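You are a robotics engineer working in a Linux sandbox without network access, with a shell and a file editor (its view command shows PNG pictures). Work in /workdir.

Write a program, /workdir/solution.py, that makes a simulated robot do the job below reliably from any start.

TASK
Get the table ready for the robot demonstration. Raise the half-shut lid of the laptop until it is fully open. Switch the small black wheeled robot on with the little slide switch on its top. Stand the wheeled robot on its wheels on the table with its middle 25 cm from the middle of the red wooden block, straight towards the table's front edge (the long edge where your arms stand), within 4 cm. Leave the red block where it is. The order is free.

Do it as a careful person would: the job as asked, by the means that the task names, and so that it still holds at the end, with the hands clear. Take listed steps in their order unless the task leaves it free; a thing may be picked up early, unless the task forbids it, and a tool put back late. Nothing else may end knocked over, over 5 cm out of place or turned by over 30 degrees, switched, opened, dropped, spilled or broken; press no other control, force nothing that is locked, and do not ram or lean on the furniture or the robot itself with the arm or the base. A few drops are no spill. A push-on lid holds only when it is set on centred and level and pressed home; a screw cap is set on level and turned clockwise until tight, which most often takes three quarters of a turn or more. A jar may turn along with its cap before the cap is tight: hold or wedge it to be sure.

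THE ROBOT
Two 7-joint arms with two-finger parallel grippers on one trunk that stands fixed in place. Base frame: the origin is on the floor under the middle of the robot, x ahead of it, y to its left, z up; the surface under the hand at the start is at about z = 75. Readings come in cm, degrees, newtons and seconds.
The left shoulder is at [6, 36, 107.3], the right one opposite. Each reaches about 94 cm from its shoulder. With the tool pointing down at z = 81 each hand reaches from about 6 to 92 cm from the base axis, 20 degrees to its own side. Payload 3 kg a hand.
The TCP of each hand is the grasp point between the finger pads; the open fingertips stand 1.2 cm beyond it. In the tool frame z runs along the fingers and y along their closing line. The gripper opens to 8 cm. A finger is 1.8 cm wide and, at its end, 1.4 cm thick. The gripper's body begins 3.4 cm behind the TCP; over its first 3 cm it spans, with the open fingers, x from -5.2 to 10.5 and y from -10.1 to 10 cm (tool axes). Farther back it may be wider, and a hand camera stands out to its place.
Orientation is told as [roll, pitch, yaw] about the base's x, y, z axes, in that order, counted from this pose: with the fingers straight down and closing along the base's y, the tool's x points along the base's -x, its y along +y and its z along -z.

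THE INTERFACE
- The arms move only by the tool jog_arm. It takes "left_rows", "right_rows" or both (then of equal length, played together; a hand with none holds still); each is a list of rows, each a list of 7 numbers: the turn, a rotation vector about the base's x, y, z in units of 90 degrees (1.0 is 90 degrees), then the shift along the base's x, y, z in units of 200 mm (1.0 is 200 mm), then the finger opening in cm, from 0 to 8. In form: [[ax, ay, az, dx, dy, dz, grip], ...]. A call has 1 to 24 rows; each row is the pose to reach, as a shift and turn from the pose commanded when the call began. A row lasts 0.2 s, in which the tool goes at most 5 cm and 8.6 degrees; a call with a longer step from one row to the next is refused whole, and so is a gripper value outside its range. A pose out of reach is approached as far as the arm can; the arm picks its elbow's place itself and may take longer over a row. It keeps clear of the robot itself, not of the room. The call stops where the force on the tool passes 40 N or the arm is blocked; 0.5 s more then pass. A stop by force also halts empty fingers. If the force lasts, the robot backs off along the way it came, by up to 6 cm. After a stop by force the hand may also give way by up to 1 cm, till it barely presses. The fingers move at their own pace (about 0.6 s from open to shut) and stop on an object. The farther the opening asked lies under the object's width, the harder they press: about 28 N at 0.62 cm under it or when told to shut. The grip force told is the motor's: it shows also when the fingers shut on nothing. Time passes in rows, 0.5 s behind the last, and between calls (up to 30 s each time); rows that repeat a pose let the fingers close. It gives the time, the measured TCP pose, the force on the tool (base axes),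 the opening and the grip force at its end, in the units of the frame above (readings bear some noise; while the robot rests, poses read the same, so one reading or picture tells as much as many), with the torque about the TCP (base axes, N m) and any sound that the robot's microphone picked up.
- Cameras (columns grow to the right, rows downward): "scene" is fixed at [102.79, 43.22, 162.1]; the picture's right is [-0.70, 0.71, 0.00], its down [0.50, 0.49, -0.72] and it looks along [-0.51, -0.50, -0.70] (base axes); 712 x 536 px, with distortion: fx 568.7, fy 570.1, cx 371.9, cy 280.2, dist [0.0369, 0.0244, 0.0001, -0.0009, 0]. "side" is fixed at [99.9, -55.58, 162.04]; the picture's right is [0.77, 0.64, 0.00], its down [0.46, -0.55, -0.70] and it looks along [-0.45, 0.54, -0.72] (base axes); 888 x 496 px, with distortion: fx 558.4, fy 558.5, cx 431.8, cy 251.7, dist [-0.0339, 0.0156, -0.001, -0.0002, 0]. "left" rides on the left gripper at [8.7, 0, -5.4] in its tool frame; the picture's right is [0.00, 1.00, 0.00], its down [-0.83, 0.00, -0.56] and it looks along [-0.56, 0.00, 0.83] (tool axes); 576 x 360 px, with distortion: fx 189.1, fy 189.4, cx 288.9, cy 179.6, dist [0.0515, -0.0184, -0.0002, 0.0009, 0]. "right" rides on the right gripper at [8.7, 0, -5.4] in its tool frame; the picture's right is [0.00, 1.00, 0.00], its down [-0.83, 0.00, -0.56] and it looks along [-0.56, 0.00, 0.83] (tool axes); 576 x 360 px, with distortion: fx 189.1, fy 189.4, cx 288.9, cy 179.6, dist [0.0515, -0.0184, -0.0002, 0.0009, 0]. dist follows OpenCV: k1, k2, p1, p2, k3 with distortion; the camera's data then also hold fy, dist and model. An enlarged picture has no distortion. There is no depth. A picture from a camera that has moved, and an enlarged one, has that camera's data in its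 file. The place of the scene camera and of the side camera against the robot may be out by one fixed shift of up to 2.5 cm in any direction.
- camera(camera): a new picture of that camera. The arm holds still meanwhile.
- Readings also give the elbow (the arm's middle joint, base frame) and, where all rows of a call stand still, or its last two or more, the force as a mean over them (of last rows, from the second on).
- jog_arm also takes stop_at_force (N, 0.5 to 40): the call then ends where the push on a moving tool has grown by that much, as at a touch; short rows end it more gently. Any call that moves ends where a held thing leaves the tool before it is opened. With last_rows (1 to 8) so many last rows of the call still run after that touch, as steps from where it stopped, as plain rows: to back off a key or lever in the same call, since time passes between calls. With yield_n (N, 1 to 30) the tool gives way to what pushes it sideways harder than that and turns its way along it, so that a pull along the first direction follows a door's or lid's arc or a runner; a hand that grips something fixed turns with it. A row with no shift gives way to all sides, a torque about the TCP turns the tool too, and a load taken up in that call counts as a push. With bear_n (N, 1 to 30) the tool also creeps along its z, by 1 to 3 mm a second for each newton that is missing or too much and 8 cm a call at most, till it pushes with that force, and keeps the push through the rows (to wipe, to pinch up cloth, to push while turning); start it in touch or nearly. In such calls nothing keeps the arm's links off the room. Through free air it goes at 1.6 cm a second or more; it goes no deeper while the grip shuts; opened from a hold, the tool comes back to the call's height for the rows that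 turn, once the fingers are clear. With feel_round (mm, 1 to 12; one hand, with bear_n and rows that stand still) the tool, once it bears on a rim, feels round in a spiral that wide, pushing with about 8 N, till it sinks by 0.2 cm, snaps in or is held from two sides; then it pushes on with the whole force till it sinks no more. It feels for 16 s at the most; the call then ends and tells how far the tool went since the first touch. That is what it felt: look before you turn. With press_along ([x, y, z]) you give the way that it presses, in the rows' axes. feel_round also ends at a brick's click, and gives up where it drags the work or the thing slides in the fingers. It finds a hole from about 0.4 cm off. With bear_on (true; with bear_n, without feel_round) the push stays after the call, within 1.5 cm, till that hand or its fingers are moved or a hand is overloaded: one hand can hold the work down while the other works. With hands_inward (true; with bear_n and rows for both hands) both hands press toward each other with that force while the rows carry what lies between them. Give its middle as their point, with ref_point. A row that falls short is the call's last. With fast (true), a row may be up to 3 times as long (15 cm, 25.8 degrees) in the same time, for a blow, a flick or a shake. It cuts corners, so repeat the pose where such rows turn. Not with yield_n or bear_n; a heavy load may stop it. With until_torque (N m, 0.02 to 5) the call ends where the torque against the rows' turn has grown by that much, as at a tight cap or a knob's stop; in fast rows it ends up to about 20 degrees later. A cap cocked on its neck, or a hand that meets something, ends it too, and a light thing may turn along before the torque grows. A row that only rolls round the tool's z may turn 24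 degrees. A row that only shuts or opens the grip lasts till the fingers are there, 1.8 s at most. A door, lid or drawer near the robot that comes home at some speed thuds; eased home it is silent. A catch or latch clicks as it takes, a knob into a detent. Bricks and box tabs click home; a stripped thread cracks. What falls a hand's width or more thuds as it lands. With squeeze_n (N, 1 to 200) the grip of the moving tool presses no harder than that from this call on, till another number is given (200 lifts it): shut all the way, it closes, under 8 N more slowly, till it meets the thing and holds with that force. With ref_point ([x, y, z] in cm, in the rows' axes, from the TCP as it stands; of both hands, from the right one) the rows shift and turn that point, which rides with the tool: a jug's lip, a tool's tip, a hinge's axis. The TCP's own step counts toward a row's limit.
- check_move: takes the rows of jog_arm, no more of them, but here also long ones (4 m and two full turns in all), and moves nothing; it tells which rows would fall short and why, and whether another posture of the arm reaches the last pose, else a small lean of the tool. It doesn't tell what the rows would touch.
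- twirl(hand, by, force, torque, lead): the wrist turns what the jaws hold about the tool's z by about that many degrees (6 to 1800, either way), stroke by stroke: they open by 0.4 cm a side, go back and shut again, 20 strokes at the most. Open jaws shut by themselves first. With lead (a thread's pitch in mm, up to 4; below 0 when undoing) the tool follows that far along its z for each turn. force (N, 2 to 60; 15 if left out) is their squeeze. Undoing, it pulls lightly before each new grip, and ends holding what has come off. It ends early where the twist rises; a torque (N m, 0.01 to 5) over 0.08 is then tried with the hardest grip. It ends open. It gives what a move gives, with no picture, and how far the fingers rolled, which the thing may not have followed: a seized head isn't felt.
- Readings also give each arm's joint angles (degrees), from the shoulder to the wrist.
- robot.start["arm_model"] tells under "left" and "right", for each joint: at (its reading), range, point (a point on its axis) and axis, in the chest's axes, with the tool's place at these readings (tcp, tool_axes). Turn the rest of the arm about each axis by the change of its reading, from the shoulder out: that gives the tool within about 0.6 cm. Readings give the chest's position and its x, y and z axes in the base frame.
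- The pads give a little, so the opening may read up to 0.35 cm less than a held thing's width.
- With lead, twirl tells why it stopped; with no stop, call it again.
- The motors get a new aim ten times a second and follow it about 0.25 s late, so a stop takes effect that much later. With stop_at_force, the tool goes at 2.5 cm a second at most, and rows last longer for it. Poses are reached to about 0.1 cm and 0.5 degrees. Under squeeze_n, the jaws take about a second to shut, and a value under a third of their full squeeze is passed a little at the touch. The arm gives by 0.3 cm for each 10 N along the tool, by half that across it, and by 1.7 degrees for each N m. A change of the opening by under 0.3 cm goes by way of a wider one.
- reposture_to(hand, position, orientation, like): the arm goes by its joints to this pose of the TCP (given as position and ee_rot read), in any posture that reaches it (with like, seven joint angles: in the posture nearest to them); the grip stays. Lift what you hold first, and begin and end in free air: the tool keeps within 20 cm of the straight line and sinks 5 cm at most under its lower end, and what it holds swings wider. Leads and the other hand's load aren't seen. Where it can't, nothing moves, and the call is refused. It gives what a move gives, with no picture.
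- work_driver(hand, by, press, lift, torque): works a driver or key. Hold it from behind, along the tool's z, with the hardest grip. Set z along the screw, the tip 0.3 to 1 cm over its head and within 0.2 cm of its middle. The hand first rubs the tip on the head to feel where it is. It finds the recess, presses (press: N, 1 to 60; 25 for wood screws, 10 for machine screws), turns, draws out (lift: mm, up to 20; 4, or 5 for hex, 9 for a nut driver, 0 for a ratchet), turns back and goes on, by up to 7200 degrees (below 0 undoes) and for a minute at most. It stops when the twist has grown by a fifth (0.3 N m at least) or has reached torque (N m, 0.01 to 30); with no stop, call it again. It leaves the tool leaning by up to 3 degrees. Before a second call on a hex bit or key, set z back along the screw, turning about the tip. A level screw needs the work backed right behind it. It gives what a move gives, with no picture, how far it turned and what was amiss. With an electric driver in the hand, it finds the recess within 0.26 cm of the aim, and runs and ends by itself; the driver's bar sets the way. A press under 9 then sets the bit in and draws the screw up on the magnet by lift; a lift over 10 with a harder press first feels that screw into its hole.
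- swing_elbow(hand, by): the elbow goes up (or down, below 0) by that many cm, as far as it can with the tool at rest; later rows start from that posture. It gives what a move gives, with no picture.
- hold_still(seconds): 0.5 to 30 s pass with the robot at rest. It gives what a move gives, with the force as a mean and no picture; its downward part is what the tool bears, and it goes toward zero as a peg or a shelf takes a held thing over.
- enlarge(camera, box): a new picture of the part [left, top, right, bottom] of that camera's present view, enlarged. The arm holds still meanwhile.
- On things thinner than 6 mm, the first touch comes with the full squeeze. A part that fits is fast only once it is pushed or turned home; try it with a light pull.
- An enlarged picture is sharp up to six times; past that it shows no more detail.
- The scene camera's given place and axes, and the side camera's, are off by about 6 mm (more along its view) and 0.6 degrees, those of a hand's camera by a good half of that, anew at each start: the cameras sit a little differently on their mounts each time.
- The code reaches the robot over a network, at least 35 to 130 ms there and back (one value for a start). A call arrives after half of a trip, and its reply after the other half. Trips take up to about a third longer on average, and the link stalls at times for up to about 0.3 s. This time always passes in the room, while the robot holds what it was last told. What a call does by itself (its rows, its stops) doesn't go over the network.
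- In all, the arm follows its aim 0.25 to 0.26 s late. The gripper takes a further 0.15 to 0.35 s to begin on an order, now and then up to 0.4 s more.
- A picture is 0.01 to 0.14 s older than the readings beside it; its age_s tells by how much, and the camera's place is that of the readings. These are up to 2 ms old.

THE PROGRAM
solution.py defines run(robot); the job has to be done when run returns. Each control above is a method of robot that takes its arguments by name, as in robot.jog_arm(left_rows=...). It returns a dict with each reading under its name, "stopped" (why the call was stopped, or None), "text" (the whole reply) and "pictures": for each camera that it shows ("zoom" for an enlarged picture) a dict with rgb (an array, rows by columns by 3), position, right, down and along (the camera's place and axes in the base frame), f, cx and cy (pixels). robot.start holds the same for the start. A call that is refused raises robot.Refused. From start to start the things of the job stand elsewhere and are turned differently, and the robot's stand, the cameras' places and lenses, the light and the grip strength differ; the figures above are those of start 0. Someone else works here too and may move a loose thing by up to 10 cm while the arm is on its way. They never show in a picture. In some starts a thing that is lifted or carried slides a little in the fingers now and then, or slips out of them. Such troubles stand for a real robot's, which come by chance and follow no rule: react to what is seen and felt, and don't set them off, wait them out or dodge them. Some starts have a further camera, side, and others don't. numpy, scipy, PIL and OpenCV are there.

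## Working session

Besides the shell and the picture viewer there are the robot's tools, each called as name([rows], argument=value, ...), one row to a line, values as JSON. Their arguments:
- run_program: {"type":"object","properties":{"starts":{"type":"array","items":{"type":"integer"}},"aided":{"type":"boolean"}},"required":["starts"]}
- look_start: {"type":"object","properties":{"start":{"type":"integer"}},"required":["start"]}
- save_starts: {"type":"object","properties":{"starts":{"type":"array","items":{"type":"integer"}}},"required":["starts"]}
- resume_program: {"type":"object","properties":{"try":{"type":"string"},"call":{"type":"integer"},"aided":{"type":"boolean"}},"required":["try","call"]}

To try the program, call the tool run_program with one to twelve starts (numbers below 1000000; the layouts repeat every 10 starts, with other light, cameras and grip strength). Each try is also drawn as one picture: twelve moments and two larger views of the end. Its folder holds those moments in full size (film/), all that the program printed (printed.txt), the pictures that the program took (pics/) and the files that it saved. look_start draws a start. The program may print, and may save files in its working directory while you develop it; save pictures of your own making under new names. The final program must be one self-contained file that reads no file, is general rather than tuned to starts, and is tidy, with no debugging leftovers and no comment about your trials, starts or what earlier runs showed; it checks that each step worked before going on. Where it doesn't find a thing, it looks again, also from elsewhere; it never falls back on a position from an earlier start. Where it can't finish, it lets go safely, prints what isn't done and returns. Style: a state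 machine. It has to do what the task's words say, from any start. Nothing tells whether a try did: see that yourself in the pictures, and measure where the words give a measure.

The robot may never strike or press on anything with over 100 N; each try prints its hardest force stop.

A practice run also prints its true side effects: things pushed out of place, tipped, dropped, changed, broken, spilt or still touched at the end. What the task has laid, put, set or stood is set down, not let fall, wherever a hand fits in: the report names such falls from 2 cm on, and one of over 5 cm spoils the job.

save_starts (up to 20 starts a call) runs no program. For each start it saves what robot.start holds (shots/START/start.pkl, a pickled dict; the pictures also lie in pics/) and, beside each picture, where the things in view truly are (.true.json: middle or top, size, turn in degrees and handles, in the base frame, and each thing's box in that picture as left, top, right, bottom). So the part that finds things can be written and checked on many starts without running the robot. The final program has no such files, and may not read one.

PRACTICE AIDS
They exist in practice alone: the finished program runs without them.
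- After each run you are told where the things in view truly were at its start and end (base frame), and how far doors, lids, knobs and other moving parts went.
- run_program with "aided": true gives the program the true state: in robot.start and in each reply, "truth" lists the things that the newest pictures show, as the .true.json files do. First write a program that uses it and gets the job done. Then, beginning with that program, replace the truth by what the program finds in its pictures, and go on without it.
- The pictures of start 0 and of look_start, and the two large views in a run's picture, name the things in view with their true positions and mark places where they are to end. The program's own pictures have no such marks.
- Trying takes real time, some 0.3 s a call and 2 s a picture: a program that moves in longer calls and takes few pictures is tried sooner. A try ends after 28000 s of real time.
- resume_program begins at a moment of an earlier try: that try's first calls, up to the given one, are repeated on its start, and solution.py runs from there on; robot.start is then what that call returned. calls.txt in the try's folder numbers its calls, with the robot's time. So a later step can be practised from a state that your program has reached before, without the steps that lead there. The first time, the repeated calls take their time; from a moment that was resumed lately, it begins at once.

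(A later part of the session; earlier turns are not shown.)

View /workdir/dev/a.png

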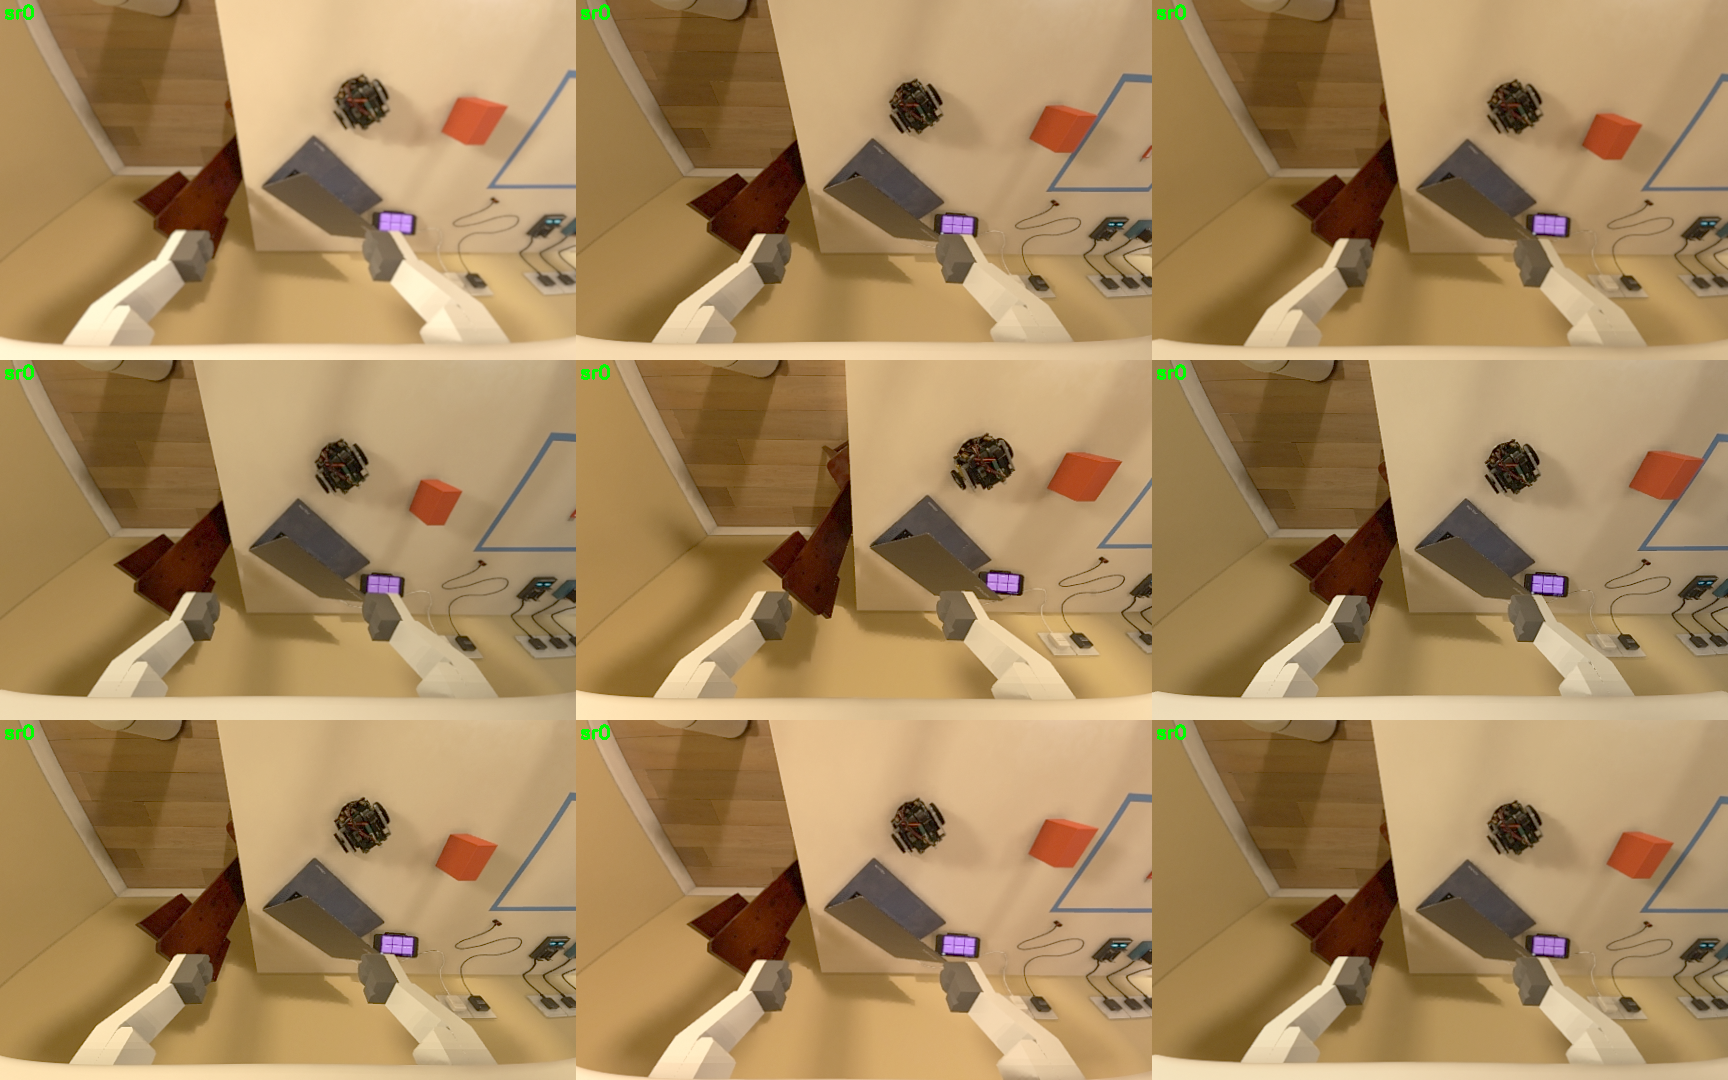

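View /workdir/dev/b.png

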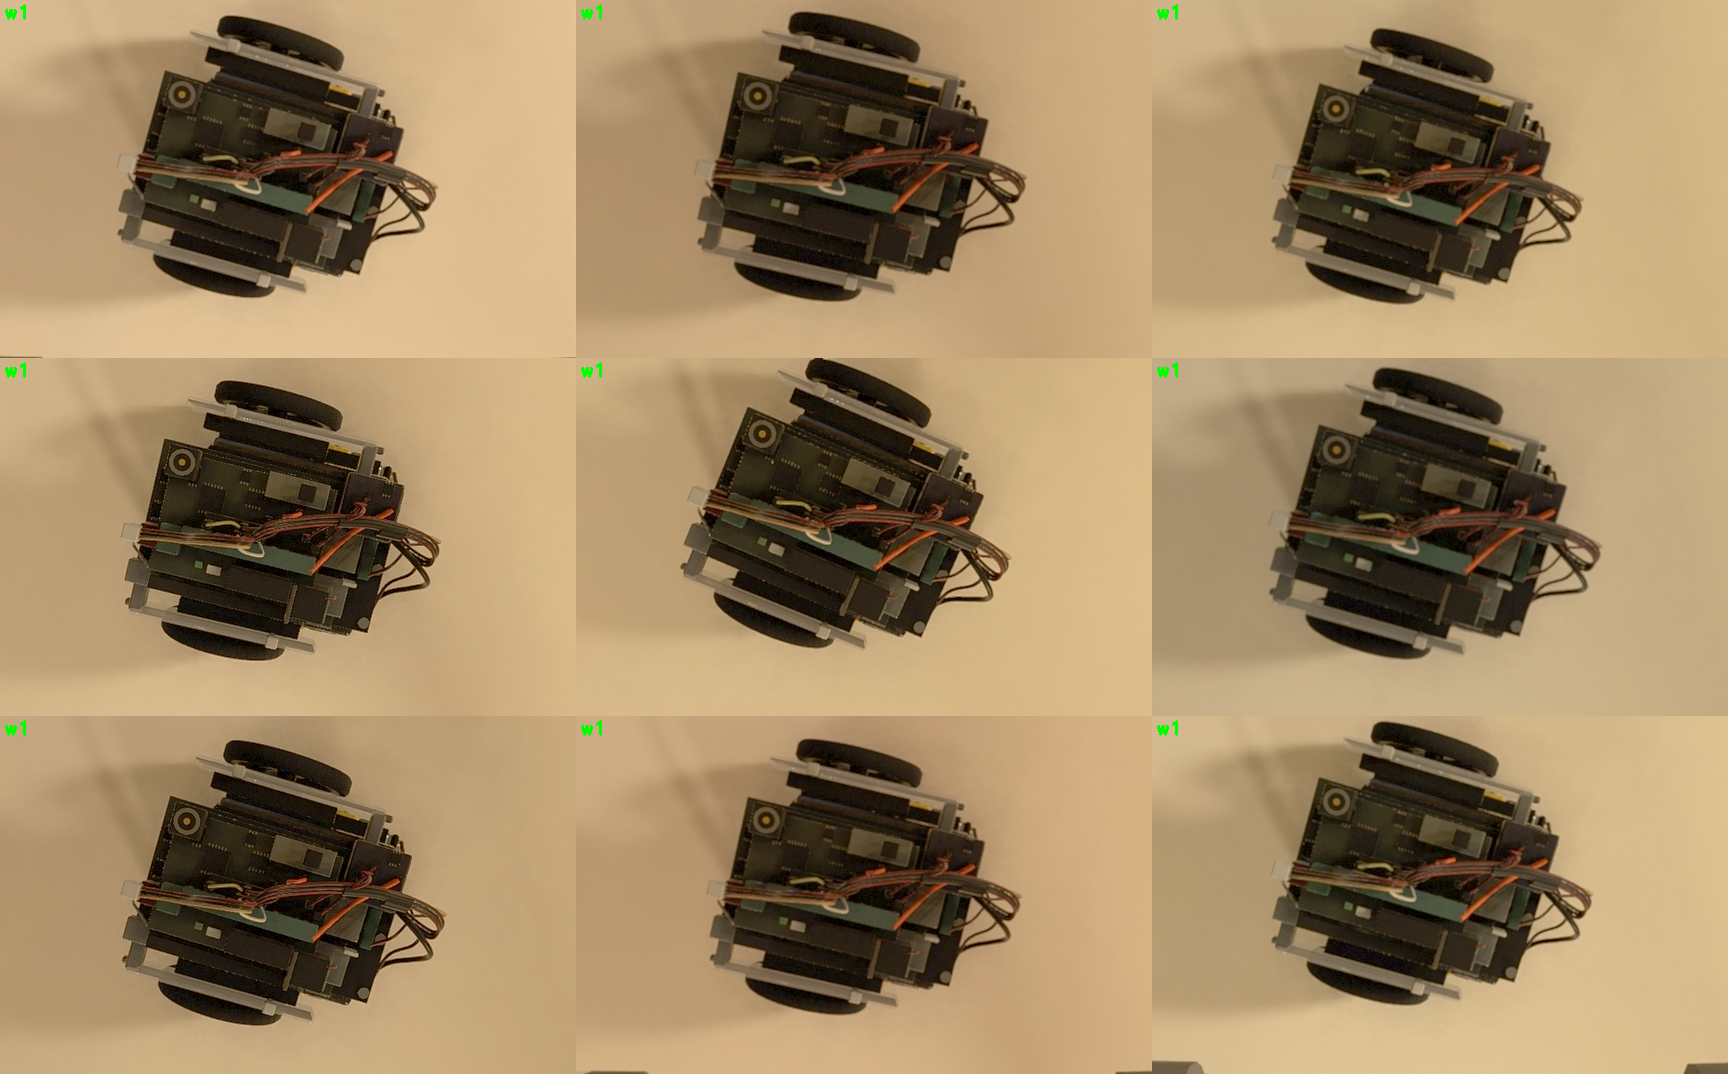

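```bash
cd /workdir && mkdir -p src && cat > src/a_head.py <<'E'
"""Get the table ready for the robot demonstration.

The program is a state machine: it surveys the table, raises the laptop's lid to its
stop, stands the wheeled robot in front of the red block, slides its power switch on,
and inspects the result.  Everything is found in the pictures of the two hand cameras.
Lengths are in cm, angles in degrees and forces in N; places are in the base frame
unless a thing's own frame is named.
"""
from dataclasses import dataclass, replace
from itertools import product

import cv2
import numpy as np
from scipy.optimize import least_squares
from scipy.spatial.transform import Rotation

TABLE_Z = 75.0
GOAL_DISTANCE = 25.0        # from the block's middle towards the table's front edge
UP = np.array([0.0, 0.0, 1.0])


# ------------------------------------------------------------------------ geometry

def rot(axis, degrees):
    """The matrix of a turn about 'x', 'y' or 'z'."""
    return Rotation.from_euler(axis, degrees, degrees=True).as_matrix()


def wrap(degrees):
    return (degrees + 180.0) % 360.0 - 180.0


def bearing(vector):
    return float(np.degrees(np.arctan2(vector[1], vector[0])))


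def flat_distance(a, b):
    return float(np.hypot(a[0] - b[0], a[1] - b[1]))


@dataclass(frozen=True)
class Place:
    """The own frame of a thing that stands on the table: z counts from the table top."""
    x: float
    y: float
    z: float = TABLE_Z
    yaw: float = 0.0

    @property
    def origin(self):
        return np.array([self.x, self.y, self.z])

    @property
    def axes(self):
        return rot('z', self.yaw)

    def world(self, points):
        return np.asarray(points, float) @ self.axes.T + self.origin

    def local(self, points):
        return (np.asarray(points, float) - self.origin) @ self.axes

E
cat > src/b_view.py <<'E'

# ------------------------------------------------------------------------ pictures

MOUNT_SPREAD = np.array([0.35, 0.35, 0.5, 0.4, 0.4, 0.4])   # how far a camera may sit off
FINGER_SHADOW = [((-1.6, side * 3.0, 2.2), (2.2, side * 3.0, 2.2), (2.2, side * 7.0, 2.2),
                  (3.0, side * 11.0, -3.4), (-3.0, side * 11.0, -3.4), (-3.0, side * 2.0, -3.4),
                  (3.0, side * 2.0, -3.4)) for side in (-1, 1)]


class View:
    """A hand camera's picture.  'mount' is the camera's own shift and turn on its mount."""

    def __init__(self, picture, mount=None):
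        self.centre = np.asarray(picture['position'], float)
        self.axes = np.array([picture['right'], picture['down'], picture['along']], float)
        self.focal = np.array([picture['f'], picture.get('fy', picture['f'])], float)
        self.middle = np.array([picture['cx'], picture['cy']], float)
        self.dist = picture.get('dist')
        self.mount = np.zeros(6) if mount is None else mount
        rgb = np.asarray(picture['rgb'], np.float32)
        grey = rgb.mean(axis=2)
        low, high = np.percentile(grey, [70, 92])
        self.tone = rgb / np.median(rgb[(grey >= low) & (grey <= high)], axis=0)  # table: 1
        self.grey = self.tone.mean(axis=2)
        self.free = np.ones(grey.shape, np.float32)      # 0 where the hand hides the room

    def hide_fingers(self, tcp, axes):
        for corners in FINGER_SHADOW:
            pixels = self.project(tcp + np.array(corners) @ axes.T, np.zeros(6))
            cv2.fillConvexPoly(self.free, cv2.convexHull(np.int32(pixels)), 0.0)

    def in_camera(self, points, mount=None):
        mount = self.mount if mount is None else mount
        turn = Rotation.from_rotvec(mount[3:], degrees=True).as_matrix()
        return ((np.asarray(points, float) - self.centre) @ self.axes.T - mount[:3]) @ turn

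    def eye(self):
        return self.centre + self.mount[:3] @ self.axes

    def project(self, points, mount=None):
        """The pixels (column, row) at which points show."""
        seen = self.in_camera(points, mount)
        flat = np.clip(seen[..., :2] / np.maximum(seen[..., 2:], 1e-3), -20.0, 20.0)
        if self.dist is not None:
            k1, k2, p1, p2, k3 = self.dist
            x, y = flat[..., 0], flat[..., 1]
            r2 = np.minimum(x * x + y * y, 3.5)
            swell = 1 + r2 * (k1 + r2 * (k2 + r2 * k3))
            flat = np.stack([x * swell + 2 * p1 * x * y + p2 * (r2 + 2 * x * x),
                             y * swell + 2 * p2 * x * y + p1 * (r2 + 2 * y * y)], axis=-1)
        return flat * self.focal + self.middle

    def sample(self, image, pixels):
        """An image's values at a grid of pixels; NaN where nothing of the room shows."""
        pixels = np.float32(pixels)
        values = cv2.remap(image, pixels, None, cv2.INTER_LINEAR, borderMode=cv2.BORDER_REPLICATE)
        values[cv2.remap(self.free, pixels, None, cv2.INTER_LINEAR) < 0.99] = np.nan
        return values


MAP_STEP = 0.5
MAP_X, MAP_Y = np.meshgrid(np.arange(5, 125, MAP_STEP), np.arange(-95, 95, MAP_STEP),
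                           indexing='ij')


def plan_view(view, image, height):
    """An image laid out on the level plane at a height over the table."""
    plane = np.stack([MAP_X, MAP_Y, np.full_like(MAP_X, TABLE_Z + height)], axis=-1)
    return view.sample(image, view.project(plane))


def mean_of_known(layers):
    layers = np.array(layers)
    count = np.isfinite(layers).sum(axis=0)
    return np.where(count > 0, np.nansum(layers, axis=0) / np.maximum(count, 1), np.nan)


def ramp(image, start, end):
    """0 up to 'start', 1 from 'end' on."""
    return np.float32(np.clip((image - start) / (end - start), 0.0, 1.0))

E
cat > dev/data.py <<'E'
import pickle,sys,numpy as np,cv2,glob,types
np.set_printoptions(suppress=True,precision=2,linewidth=200)
def lib(parts):
    m=types.ModuleType('sol'); sys.modules['sol']=m
    exec(compile(''.join(open(f).read() for p in parts for f in glob.glob(f'/workdir/src/{p}_*.py')),'sol','exec'),m.__dict__); return m
STARTS=[0,1,2,4,6,8,13,15,17,19]
CP=np.array([8.7,0,-5.4]); CA=np.array([[0,1,0],[-0.8273,0,-0.5617],[-0.5617,0,0.8273]])
def view(S,f,mount=None):
    p=pickle.load(open(f,'rb')); v=S.View(p,mount)
    Q=v.axes.T@CA; v.hide_fingers(v.centre-Q@CP,Q); return v
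def truth(s):
    T,t=pickle.load(open(f'/workdir/runs/011_start{s}/truth.pkl','rb'))
    return T,{k['name']:k for k in t}
def show(im,g=0.6): 
    im=np.nan_to_num(im,nan=0.0)
    if im.ndim==2: im=np.dstack([im]*3)
    return np.ascontiguousarray((255*np.clip(im[...,::-1]/1.2,0,1)**g).astype(np.uint8))
E
cat > dev/t1.py <<'E'
from data import *
S=lib('ab')
rows=[]
for s in (0,8):
    ims=[]
    for n in('sl0','sr0','sl1','sr1'):
        v=view(S,f'runs/011_start{s}/{n}.pkl')
        ims.append(show(S.plan_view(v,v.tone,1)))
    rows.append(np.hstack(ims))
v=view(S,'runs/011_start0/sr0.pkl'); a=show(v.tone*(0.5+0.5*v.free[...,None]))
v2=view(S,'runs/011_start0/lap0.pkl'); b=show(v2.tone*(0.5+0.5*v2.free[...,None]))
r=np.zeros((360,rows[0].shape[1],3),np.uint8); r[:,:576]=a; r[:b.shape[0],600:600+576]=b
cv2.imwrite('dev/a.png',np.vstack(rows+[r]))
for s in STARTS:
    v=view(S,f'runs/011_start{s}/sr0.pkl'); T,_=truth(s); H=np.array(T['laptop lid']['pivot']); L=S.Place(H[0],H[1],75,-42)
    pts={'base':L.world([-22,0,1.2]),'lid':L.world([-10,-5,9]),'rov':T['wheeled robot']['centre'],'blk':T['obstacle block']['centre'],'chair':[78,-52+H[1]+21.6,95],'floor':[50,-80,0],'shadow':np.array(T['wheeled robot']['centre'])+[3,10,-6.4]}
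    print(s,*[f'{k} {cv2.blur(v.tone,(5,5))[tuple(np.int32(v.project(p))[::-1])]}' for k,p in pts.items()])
E
python dev/t1.py
```

```text
0 base [0.2  0.22 0.34] lid [0.24 0.22 0.18] rov [0.09 0.03 0.02] blk [0.85 0.26 0.14] chair [0.19 0.04 0.  ] floor [0.39 0.3  0.19] shadow [0.47 0.44 0.41]
1 base [0.2  0.22 0.34] lid [0.25 0.22 0.16] rov [0.17 0.08 0.07] blk [0.8  0.23 0.08] chair [0.14 0.02 0.  ] floor [0.41 0.32 0.18] shadow [0.74 0.72 0.69]
2 base [0.19 0.21 0.32] lid [0.24 0.22 0.16] rov [0.13 0.06 0.05] blk [0.82 0.25 0.11] chair [0.19 0.04 0.01] floor [0.44 0.35 0.21] shadow [0.19 0.17 0.17]
4 base [0.19 0.21 0.34] lid [0.24 0.21 0.13] rov [0.21 0.08 0.05] blk [0.8  0.22 0.09] chair [0.16 0.03 0.  ] floor [0.43 0.33 0.17] shadow [0.53 0.52 0.49]
6 base [0.17 0.19 0.28] lid [0.25 0.21 0.14] rov [0.1  0.04 0.02] blk [0.73 0.2  0.08] chair [0.12 0.02 0.  ] floor [0.47 0.37 0.22] shadow [0.7  0.68 0.66]
8 base [0.19 0.2  0.32] lid [0.24 0.21 0.14] rov [0.13 0.07 0.06] blk [0.74 0.21 0.08] chair [0.14 0.02 0.  ] floor [0.46 0.37 0.21] shadow [0.06 0.05 0.02]
13 base [0.18 0.2  0.32] lid [0.23 0.2  0.15] rov [0.18 0.08 0.07] blk [0.77 0.22 0.1 ] chair [0.16 0.03 0.  ] floor [0.43 0.34 0.2 ] shadow [0.65 0.64 0.62]
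15 base [0.2  0.23 0.35] lid [0.25 0.23 0.15] rov [0.06 0.03 0.02] blk [0.77 0.23 0.08] chair [0.18 0.04 0.01] floor [0.45 0.36 0.21] shadow [0.45 0.44 0.41]
17 base [0.2  0.23 0.36] lid [0.27 0.25 0.18] rov [0.18 0.09 0.07] blk [0.77 0.23 0.1 ] chair [0.16 0.03 0.  ] floor [0.47 0.38 0.23] shadow [0.7  0.69 0.68]
19 base [0.19 0.2  0.29] lid [0.23 0.2  0.16] rov [0.2  0.08 0.05] blk [0.84 0.24 0.1 ] chair [0.16 0.03 0.  ] floor [0.43 0.33 0.19] shadow [0.6  0.58 0.56]
```

View /workdir/dev/a.png

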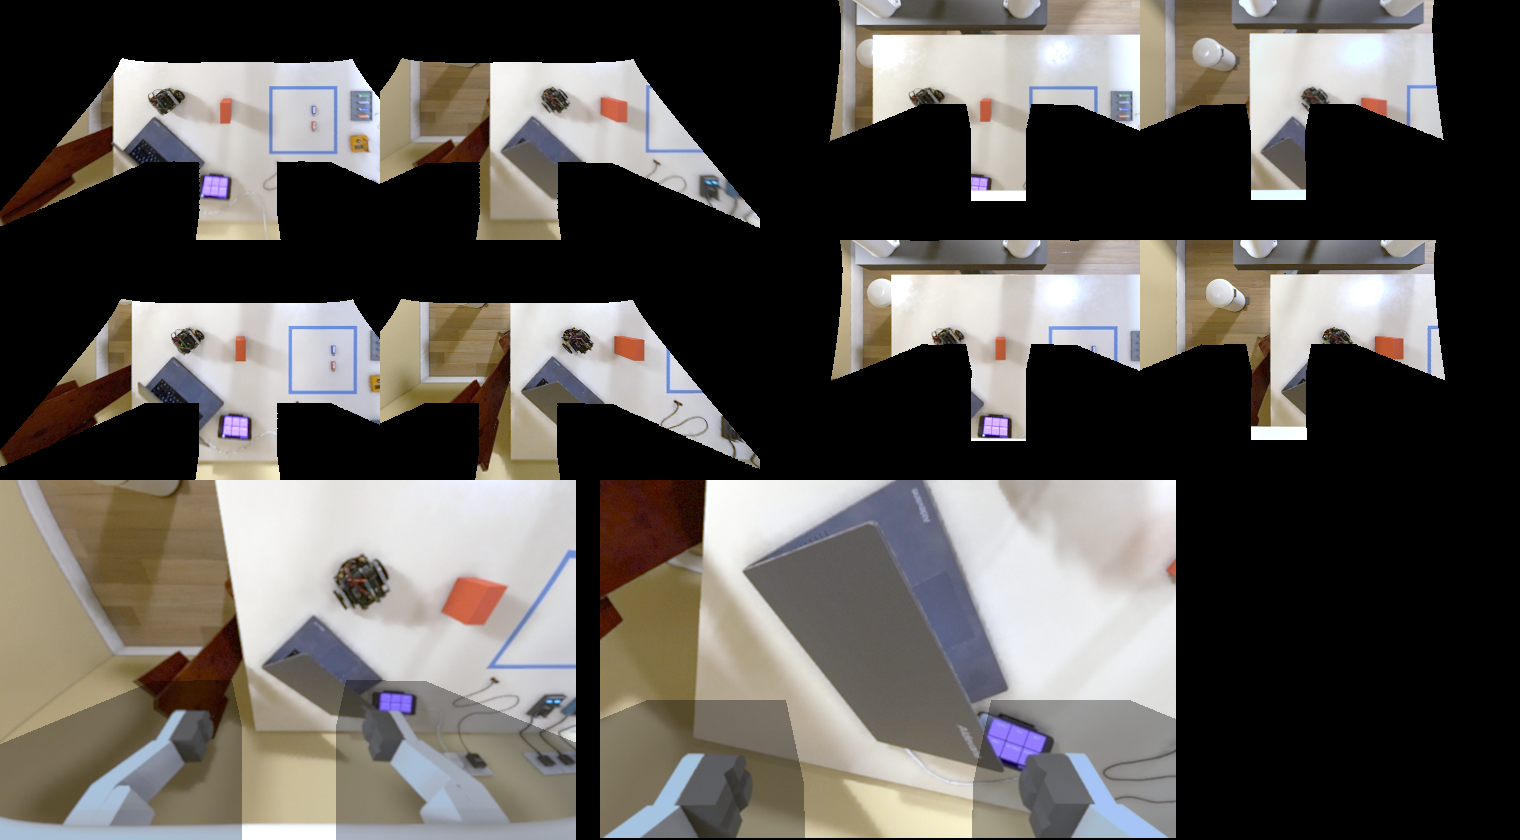

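```bash
cd /workdir && python - <<'E'
s=open('src/b_view.py').read()
a=s.index('FINGER_SHADOW ='); b=s.index('\n\nclass View')
s=s[:a]+'''HAND_OUTLINES = [                                           # open fingers and palm, tool frame
    *([(x, side * y, z) for x in (-1.4, 1.4) for y, z in
       ((3.3, 1.6), (6.3, 1.6), (10.5, -3.4), (4.0, -3.4))] for side in (-1, 1)),
    list(product((-5.0, 2.8), (-14.0, 14.0), (-3.4,)))]
'''+s[b:]
s=s.replace('for corners in FINGER_SHADOW','for corners in HAND_OUTLINES')
open('src/b_view.py','w').write(s)
E
cat > src/c_table.py <<'E'

# ------------------------------------------------------------------------ table and block

BLOCK_HEIGHT = 9.0
BLOCK_RADIUS = 5.0


def find_front_edge(views):
    """The table's edge at the arms: a point on it and the level direction out over it."""
    grey = mean_of_known([plan_view(view, view.grey, 0.0) for view in views])
    rise = np.nan_to_num(grey[4:] - grey[:-4])
    rise[int(45 / MAP_STEP):] = 0.0
    rows, columns = np.nonzero((rise > 0.15) & (np.nan_to_num(grey[4:]) > 0.55))
    x, y = MAP_X[rows + 2, columns], MAP_Y[rows + 2, columns]
    best_votes, best = 0, None
    for angle in np.arange(-30.0, 30.1, 0.5):
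        inward = rot('z', angle)[:, 0]
        votes, steps = np.histogram(x * inward[0] + y * inward[1], np.arange(-50, 100, MAP_STEP))
        votes = np.convolve(votes, np.ones(4), 'same')
        if votes.max() > best_votes:
            best_votes, best = votes.max(), (inward * steps[votes.argmax()], -inward)
    long_enough = best_votes * MAP_STEP / 4 > 40.0
    return best if long_enough else None


def find_block(views):
    """The middle of the red block, or None."""
    layers = []
    for view in views:
        red, green = view.tone[..., 0], view.tone[..., 1]
        redness = ramp(red, 0.22, 0.35) * (1 - ramp(green / np.maximum(red, 0.05), 0.4, 0.5))
        layers.append(plan_view(view, redness, BLOCK_HEIGHT / 2))
    redness = mean_of_known(layers)
    count, labels, stats, _ = cv2.connectedComponentsWithStats(np.uint8(redness > 0.2))
    weights = [np.nansum(redness[labels == i]) for i in range(1, count)]
    if not weights or not 25 < max(weights) * MAP_STEP ** 2 < 250:
        return None
    blob = np.uint8(labels == 1 + np.argmax(weights))
    if np.isnan(redness[cv2.dilate(blob, np.ones((3, 3))) > 0]).any():
        return None                                     # partly hidden
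    weight = np.nan_to_num(redness) * blob
    return np.array([np.average(MAP_X, weights=weight), np.average(MAP_Y, weights=weight),
                     TABLE_Z + BLOCK_HEIGHT / 2])


def spot_rover(views):
    """Places where a small black thing stands free on the table, the likeliest first."""
    dark = mean_of_known([plan_view(view, 1 - ramp(view.grey, 0.12, 0.5), 6.0) for view in views])
    dark = np.float32(np.nan_to_num(dark, nan=0.5))
    radius = np.hypot(*np.mgrid[-24:25, -24:25]) * MAP_STEP
    core, ring = np.float32(radius < 4.5), np.float32((radius > 9) & (radius < 12))
    score = cv2.filter2D(dark, -1, core / core.sum() - ring / ring.sum())
    spots = []
    while len(spots) < 3 and score.max() > 0.45:
        peak = np.unravel_index(score.argmax(), score.shape)
        spots.append(Place(MAP_X[peak], MAP_Y[peak]))
        score[np.hypot(MAP_X - MAP_X[peak], MAP_Y - MAP_Y[peak]) < 12] = 0.0
    return spots

E
cat > src/d_laptop.py <<'E'

# ------------------------------------------------------------------------ laptop

# The laptop's frame lies under the middle of the hinge; its x runs from the front to the hinge.
HINGE_HEIGHT = 0.9
BASE_FRONT, BASE_BACK, BASE_TOP, HALF_WIDTH = -23.55, 0.55, 1.2, 17.4
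LID_LENGTH, LID_FACE, LID_MIDDLE = 23.5, 0.4, 0.8     # face and middle: their offset from the hinge


@dataclass(frozen=True)
class Laptop:
    place: Place
    angle: float

    def lid_point(self, radius, along, offset, angle=None):
        """A point of the lid; 'offset' counts towards the lid's back."""
        turn = rot('y', self.angle if angle is None else angle)
        return self.place.world(turn @ [-radius, along, offset] + HINGE_HEIGHT * UP)

    def lid(self):
        return np.array([self.lid_point(radius, side * HALF_WIDTH, LID_MIDDLE) for radius, side in
                         ((0, 1), (LID_LENGTH, 1), (LID_LENGTH, -1), (0, -1))])

    def base(self):
        return self.place.world([(x, side * HALF_WIDTH, BASE_TOP / 2) for x, side in
                                 ((BASE_BACK, 1), (BASE_FRONT, 1), (BASE_FRONT, -1), (BASE_BACK, -1))])

    def middle(self):
        return self.place.world([BASE_FRONT / 2, 0.0, 5.0])

    def changed(self, step):
        """This laptop after a step in x, y, z, yaw and the lid's angle."""
        place = self.place
        return Laptop(Place(*(place.origin + step[:3]), place.yaw + step[3]), self.angle + step[4])

    def outline(self, count=14):
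        """Points along the free edges of the base and of the lid, and the edges' directions."""
        shares = np.linspace(0.08, 0.92, count)[:, None]
        edges = [(corners[i], corners[i + 1] - corners[i])
                 for corners in (self.base(), self.lid()) for i in range(3)]
        return (np.concatenate([start + shares * run for start, run in edges]),
                np.repeat([run / np.linalg.norm(run) for _, run in edges], count, axis=0))


def laptop_grey(view):
    """1 where a pixel has the laptop's dark and plain colour, else 0."""
    red, blue = view.tone[..., 0], view.tone[..., 2]
    return (1 - ramp(view.grey, 0.3, 0.42)) * ramp((blue + 0.03) / (red + 0.03), 0.35, 0.55)


def spot_laptop(views, front_edge):
    """The laptop, roughly, from its dark shape on the table, or None."""
    greys = [laptop_grey(view) for view in views]
    plan = mean_of_known([plan_view(view, grey, BASE_TOP) for view, grey in zip(views, greys)])
    point, outward = front_edge
    plan[(MAP_X - point[0]) * outward[0] + (MAP_Y - point[1]) * outward[1] > -1.0] = 0.0
    plan = np.float32(np.nan_to_num(plan, nan=0.3))
    x, y = np.mgrid[-55:56, -55:56] * MAP_STEP
    best_score, best = 0.45, None
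    for yaw in range(0, 180, 6):
        local = np.abs(np.stack([x, y], axis=-1) @ rot('z', yaw)[:2, :2])
        beyond = np.maximum(local[..., 0] + BASE_FRONT / 2, local[..., 1] - HALF_WIDTH)
        core, rim = np.float32(beyond < 0), np.float32((beyond > 0.5) & (beyond < 4))
        score = cv2.filter2D(plan, -1, core / core.sum() - rim / rim.sum())
        if score.max() > best_score:
            peak = np.unravel_index(score.argmax(), score.shape)
            best_score, best = score.max(), Place(MAP_X[peak], MAP_Y[peak], yaw=yaw)
    if best is None:
        return None
    evidence = [(2 * grey - 1) * view.free for view, grey in zip(views, greys)]

    def cover(laptop):
        total = 0.0
        for view, image in zip(views, evidence):
            mask = np.zeros(image.shape, np.uint8)
            for corners in (laptop.base(), laptop.lid()):
                cv2.fillConvexPoly(mask, np.int32(16 * view.project(corners)), 1, shift=4)
            total += image[mask > 0].sum()
        return total

    def climb(laptop):
        score = cover(laptop)
        for size in (2.0, 1.0, 0.5):
            steps = [sign * size * step for sign in (1, -1) for step in np.diag([1, 1, 0, 2, 4.0])]
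            for _ in range(12):
                better = max((laptop.changed(step) for step in steps), key=cover)
                if cover(better) <= score:
                    break
                laptop, score = better, cover(better)
        return laptop

    guesses = []
    for yaw in (best.yaw, best.yaw + 180):
        hinge = replace(best, yaw=yaw).world([-BASE_FRONT / 2, 0, 0])
        place = Place(*hinge, wrap(yaw))
        guesses.append(climb(max((Laptop(place, a) for a in range(15, 100, 10)), key=cover)))
    return max(guesses, key=cover)


def edge_marks(view, laptop, reach):
    """Where the picture shows an edge near each point of the outline, within 'reach' cm.

    Gives the points' numbers, the pixels found, the edges' normals and the cm per pixel,
    and how many points were looked for.
    """
    points, directions = laptop.outline()
    pixels = view.project(points)
    run = view.project(points + 0.1 * directions) - pixels
    normals = run[:, ::-1] * [1, -1] / np.linalg.norm(run, axis=1, keepdims=True)
    scale = view.in_camera(points)[:, 2] / view.focal[0]
    offsets = np.linspace(-1, 1, 41) * (reach / scale + 2)[:, None]
    lines = pixels[:, None] + offsets[..., None] * normals[:, None]
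    smooth = cv2.GaussianBlur(np.sqrt(view.tone), (0, 0), 0.8)
    contrast = np.linalg.norm(view.sample(smooth, lines + 1.5 * normals[:, None])
                              - view.sample(smooth, lines - 1.5 * normals[:, None]), axis=2)
    shown = np.isfinite(contrast).all(axis=1)
    lid = np.float32(view.project(laptop.lid()))
    for i in range(len(points) // 2):
        behind_lid = view.in_camera(points[i])[2] > view.in_camera(laptop.lid())[:, 2].min()
        if behind_lid and cv2.pointPolygonTest(lid, pixels[i].tolist(), True) > -0.7 / scale[i]:
            shown[i] = False
    contrast = np.nan_to_num(contrast) * (1 - 0.4 * np.linspace(-1, 1, 41) ** 2)
    found = np.flatnonzero(shown & (contrast.max(axis=1) > 0.06))
    marks = lines[found, contrast[found].argmax(axis=1)]
    return found, marks, normals[found], scale[found], shown


def fit_laptop(views, laptop):
    """Fit the outline to the edges in pictures of one camera.

    Gives the laptop and the shares of its base's and its lid's edges that were met.
    """
    mount = np.zeros(6)
    for reach in (2.0, 1.2, 0.7, 0.5):
        marks = [edge_marks(view, laptop, reach) for view in views]

        def misses(state):
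            points = laptop.changed(state[:5]).outline()[0]
            return [((view.project(points[found], state[5:]) - pixels) * normals).sum(axis=1) * scale
                    for view, (found, pixels, normals, scale, _) in zip(views, marks)]

        def cost(state):
            height = laptop.place.z + state[2] - TABLE_Z
            return np.concatenate([*misses(state), 0.2 * state[5:] / MOUNT_SPREAD,
                                   [height, 0.001 * np.linalg.norm(state[:5])]])

        state = least_squares(cost, np.r_[np.zeros(5), mount], loss='soft_l1', f_scale=0.2).x
        met = np.concatenate([found[np.abs(miss) < 0.5]
                              for (found, *_), miss in zip(marks, misses(state))])
        laptop, mount = laptop.changed(state[:5]), state[5:]
        for view in views:
            view.mount = mount
    shown = np.sum([mark[-1] for mark in marks], axis=0).reshape(2, -1).sum(axis=1)
    on_lid = met >= len(marks[0][-1]) // 2
    return laptop, np.array([np.sum(~on_lid), np.sum(on_lid)]) / np.maximum(shown, 14)

E
cat > dev/t2.py <<'E'
from data import *
import time
S=lib('abcd')
ims=[]
for s in STARTS:
    T,_=truth(s); H=np.array(T['laptop lid']['pivot'])
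    V=[view(S,f'runs/011_start{s}/{n}.pkl') for n in('sl0','sr0','sl1','sr1')]
    t=time.time(); e=S.find_front_edge(V); b=S.find_block(V); r=S.spot_rover(V); l=S.spot_laptop(V,e); t1=time.time()-t
    C=[view(S,f'runs/011_start{s}/{n}.pkl') for n in('lap0','lap1')]
    t=time.time(); l2,sh=S.fit_laptop(C,l); t2=time.time()-t
    print(s,'edge',e[0][:2],e[1][:2],'blk',(b-T['obstacle block']['centre'])[:2],'rov',len(r),(r[0].origin-T['wheeled robot']['centre'])[:2],'lap',(l.place.origin-H)[:2],l.place.yaw+42,l.angle,'|',l2.place.origin+[0,0,.9]-H,round(l2.place.yaw+42,2),round(l2.angle,2),sh,C[0].mount,round(t1,1),round(t2,1))
    if s in(0,4,8):
      for v in C:
        im=show(v.tone)
        for p in v.project(l2.outline()[0]): cv2.circle(im,tuple(np.int32(p)),1,(0,255,0),-1)
        ims.append(cv2.resize(im,(720,450)))
cv2.imwrite('dev/a.png',np.vstack([np.hstack(ims[i:i+2]) for i in(0,2,4)]))
E
python dev/t2.py
```

```text
0 edge [22.  0.] [-1. -0.] blk [-0.17  0.14] rov 3 [0.  0.7] lap [-17.35  15.48] 180.0 -5.0 | [-17.23  16.15  -0.07] 179.48 4.26 [0.   0.73] [ 0.13  0.97 -0.05 -0.3   0.41  0.13] 0.4 0.1
1 edge [22.  0.] [-1. -0.] blk [0.45 0.04] rov 3 [0.  0.2] lap [ 0.15 -0.28] 0.0 35 | [0.09 0.41 0.08] -0.88 34.7 [1.   0.98] [ 0.53 -0.14  0.71 -0.21  0.16 -0.11] 0.3 0.1
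2 edge [22.   -0.19] [-1.    0.01] blk [0.08 0.8 ] rov 3 [0.  1.2] lap [-16.85  15.98] 180.0 -9.0 | [-17.3   16.4   -0.09] 179.51 6.11 [0.   0.73] [ 0.07  0.9  -0.18 -0.24  0.23  0.11] 0.3 0.1
4 edge [22.5 -0.2] [-1.    0.01] blk [0.54 0.21] rov 3 [0.5 0.7] lap [0.15 0.22] 0.0 35 | [0.15 0.51 0.09] -0.16 34.83 [1.   0.98] [ 0.24 -0.43  0.31 -0.49 -0.12 -0.3 ] 0.3 0.1
6 edge [22.5  0. ] [-1. -0.] blk [0.31 0.14] rov 3 [0.  0.7] lap [0.15 0.22] 0.0 35 | [0.01 0.41 0.07] -0.48 34.63 [1.   0.98] [ 0.3  -0.12  0.39 -0.29 -0.21 -0.44] 0.3 0.1
8 edge [22.  0.] [-1. -0.] blk [-0.    0.49] rov 3 [0.  0.2] lap [-17.35  15.48] 179.0 -3.0 | [-17.24  16.66  -0.09] 179.53 7.33 [0.   0.77] [ 0.19  1.28 -0.17 -0.19  0.26  0.04] 0.4 0.1
13 edge [22.    0.19] [-1.   -0.01] blk [0.29 0.07] rov 3 [0.5 0.2] lap [-16.85  15.48] 180.0 -3.0 | [-17.37  16.75  -0.13] 179.62 8.48 [0.   0.76] [ 0.24  0.84 -0.59 -0.08  0.5   0.08] 0.3 0.1
15 edge [22.5  0. ] [-1. -0.] blk [0.4  0.29] rov 3 [0.  0.7] lap [0.15 0.22] 0.0 35 | [-0.03  0.46  0.08] -0.27 34.75 [1.   0.98] [ 0.5  -0.13  0.7  -0.38 -0.08 -0.36] 0.3 0.1
17 edge [22.  0.] [-1. -0.] blk [0.37 0.63] rov 3 [0.  0.7] lap [0.15 0.22] 0.0 35 | [-0.16  0.22  0.13] -0.86 34.59 [1.   0.96] [ 0.28 -0.59  0.74 -0.7  -0.13 -0.35] 0.3 0.1
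19 edge [22.    0.38] [-1.   -0.02] blk [0.51 0.39] rov 3 [0.5 0.7] lap [-17.35  15.98] 181.0 -1.0 | [-17.22  16.17  -0.1 ] 179.1 4.95 [0.   0.76] [-0.01  0.31 -0.56 -0.04  0.13  0.1 ] 0.3 0.1
```

View /workdir/dev/a.png

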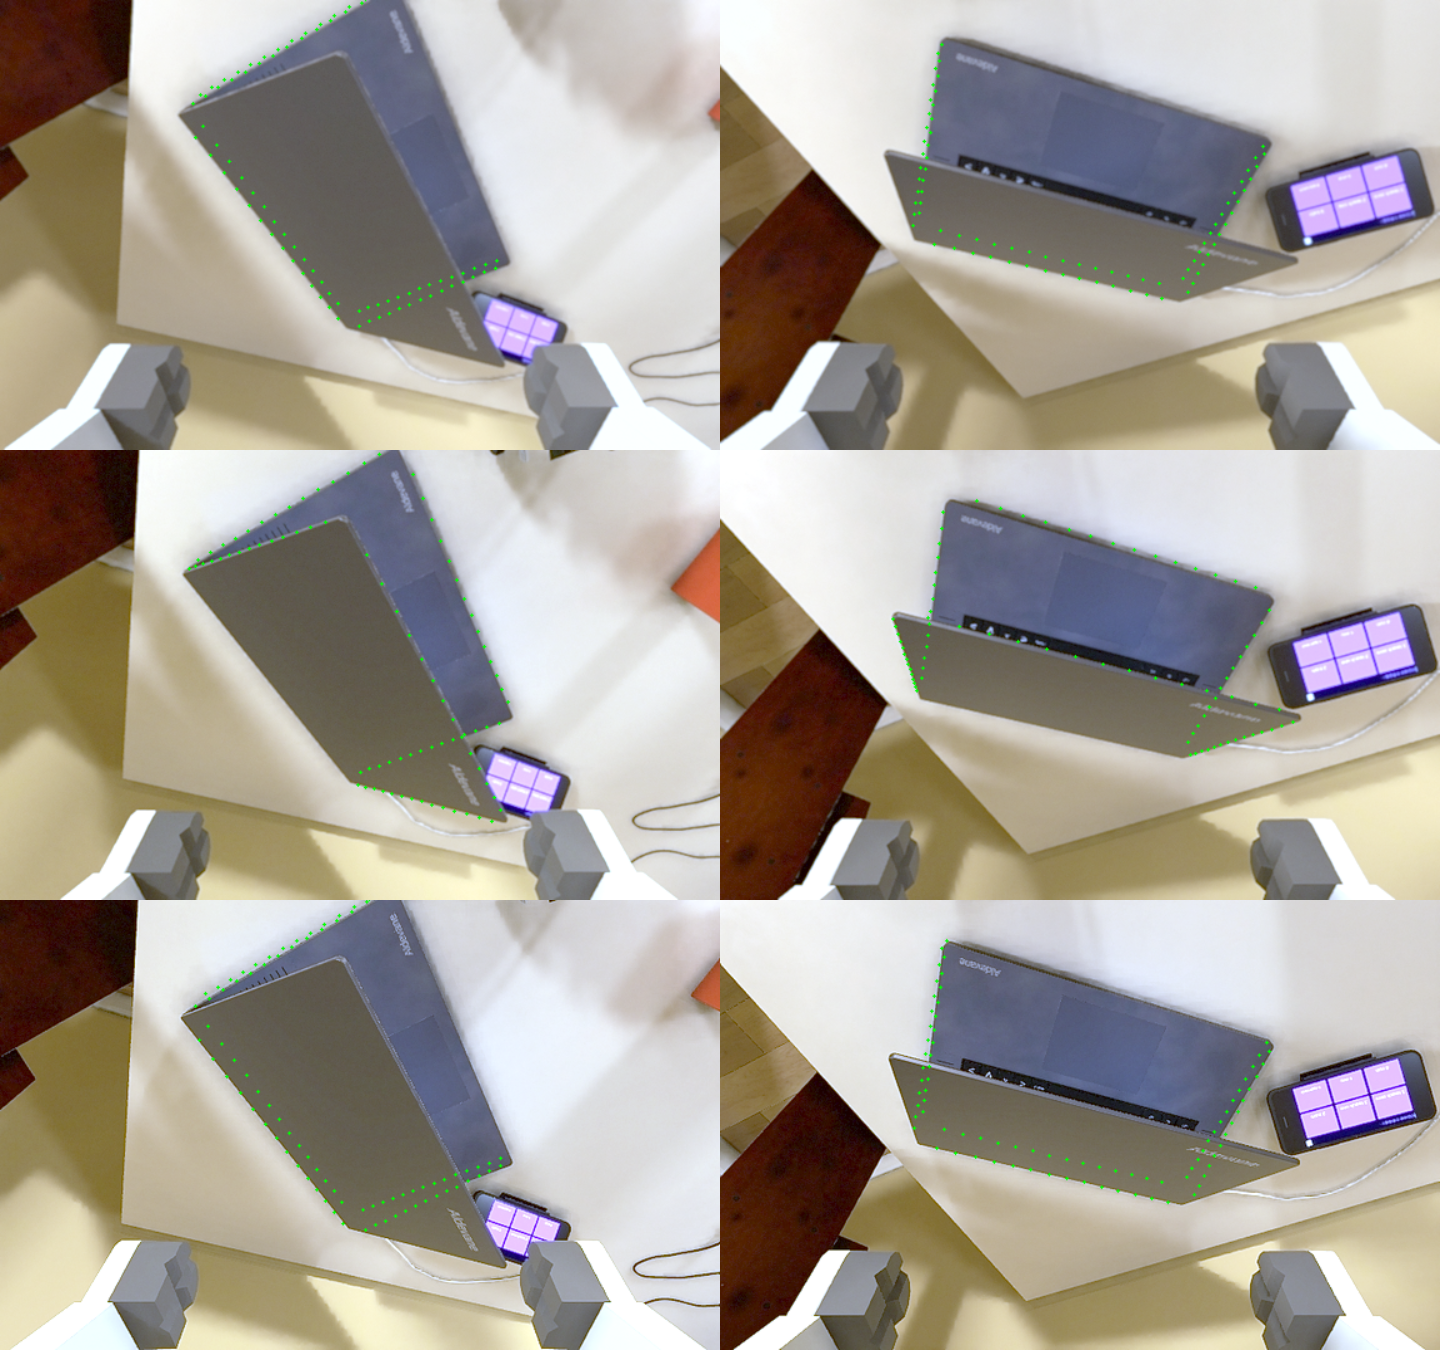

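```bash
cd /workdir && cat > dev/t3.py <<'E'
from data import *
S=lib('abcd')
rows=[]
for s in (0,8):
    T,_=truth(s); H=np.array(T['laptop lid']['pivot']); L=S.Laptop(S.Place(H[0],H[1],75,-42),35)
    ims=[]
    for n in('sl0','sr0','sl1','sr1'):
        v=view(S,f'runs/011_start{s}/{n}.pkl')
        im=show(S.laptop_grey(v)*0.7*v.free+0.3*v.free)
        for c in (L.base(),L.lid()): cv2.polylines(im,[np.int32(v.project(c))],True,(0,0,255),1)
        ims.append(im[:,:400])
    rows.append(np.hstack(ims))
cv2.imwrite('dev/a.png',np.vstack(rows))
E
python dev/t3.py
```

```text
(no output)
```

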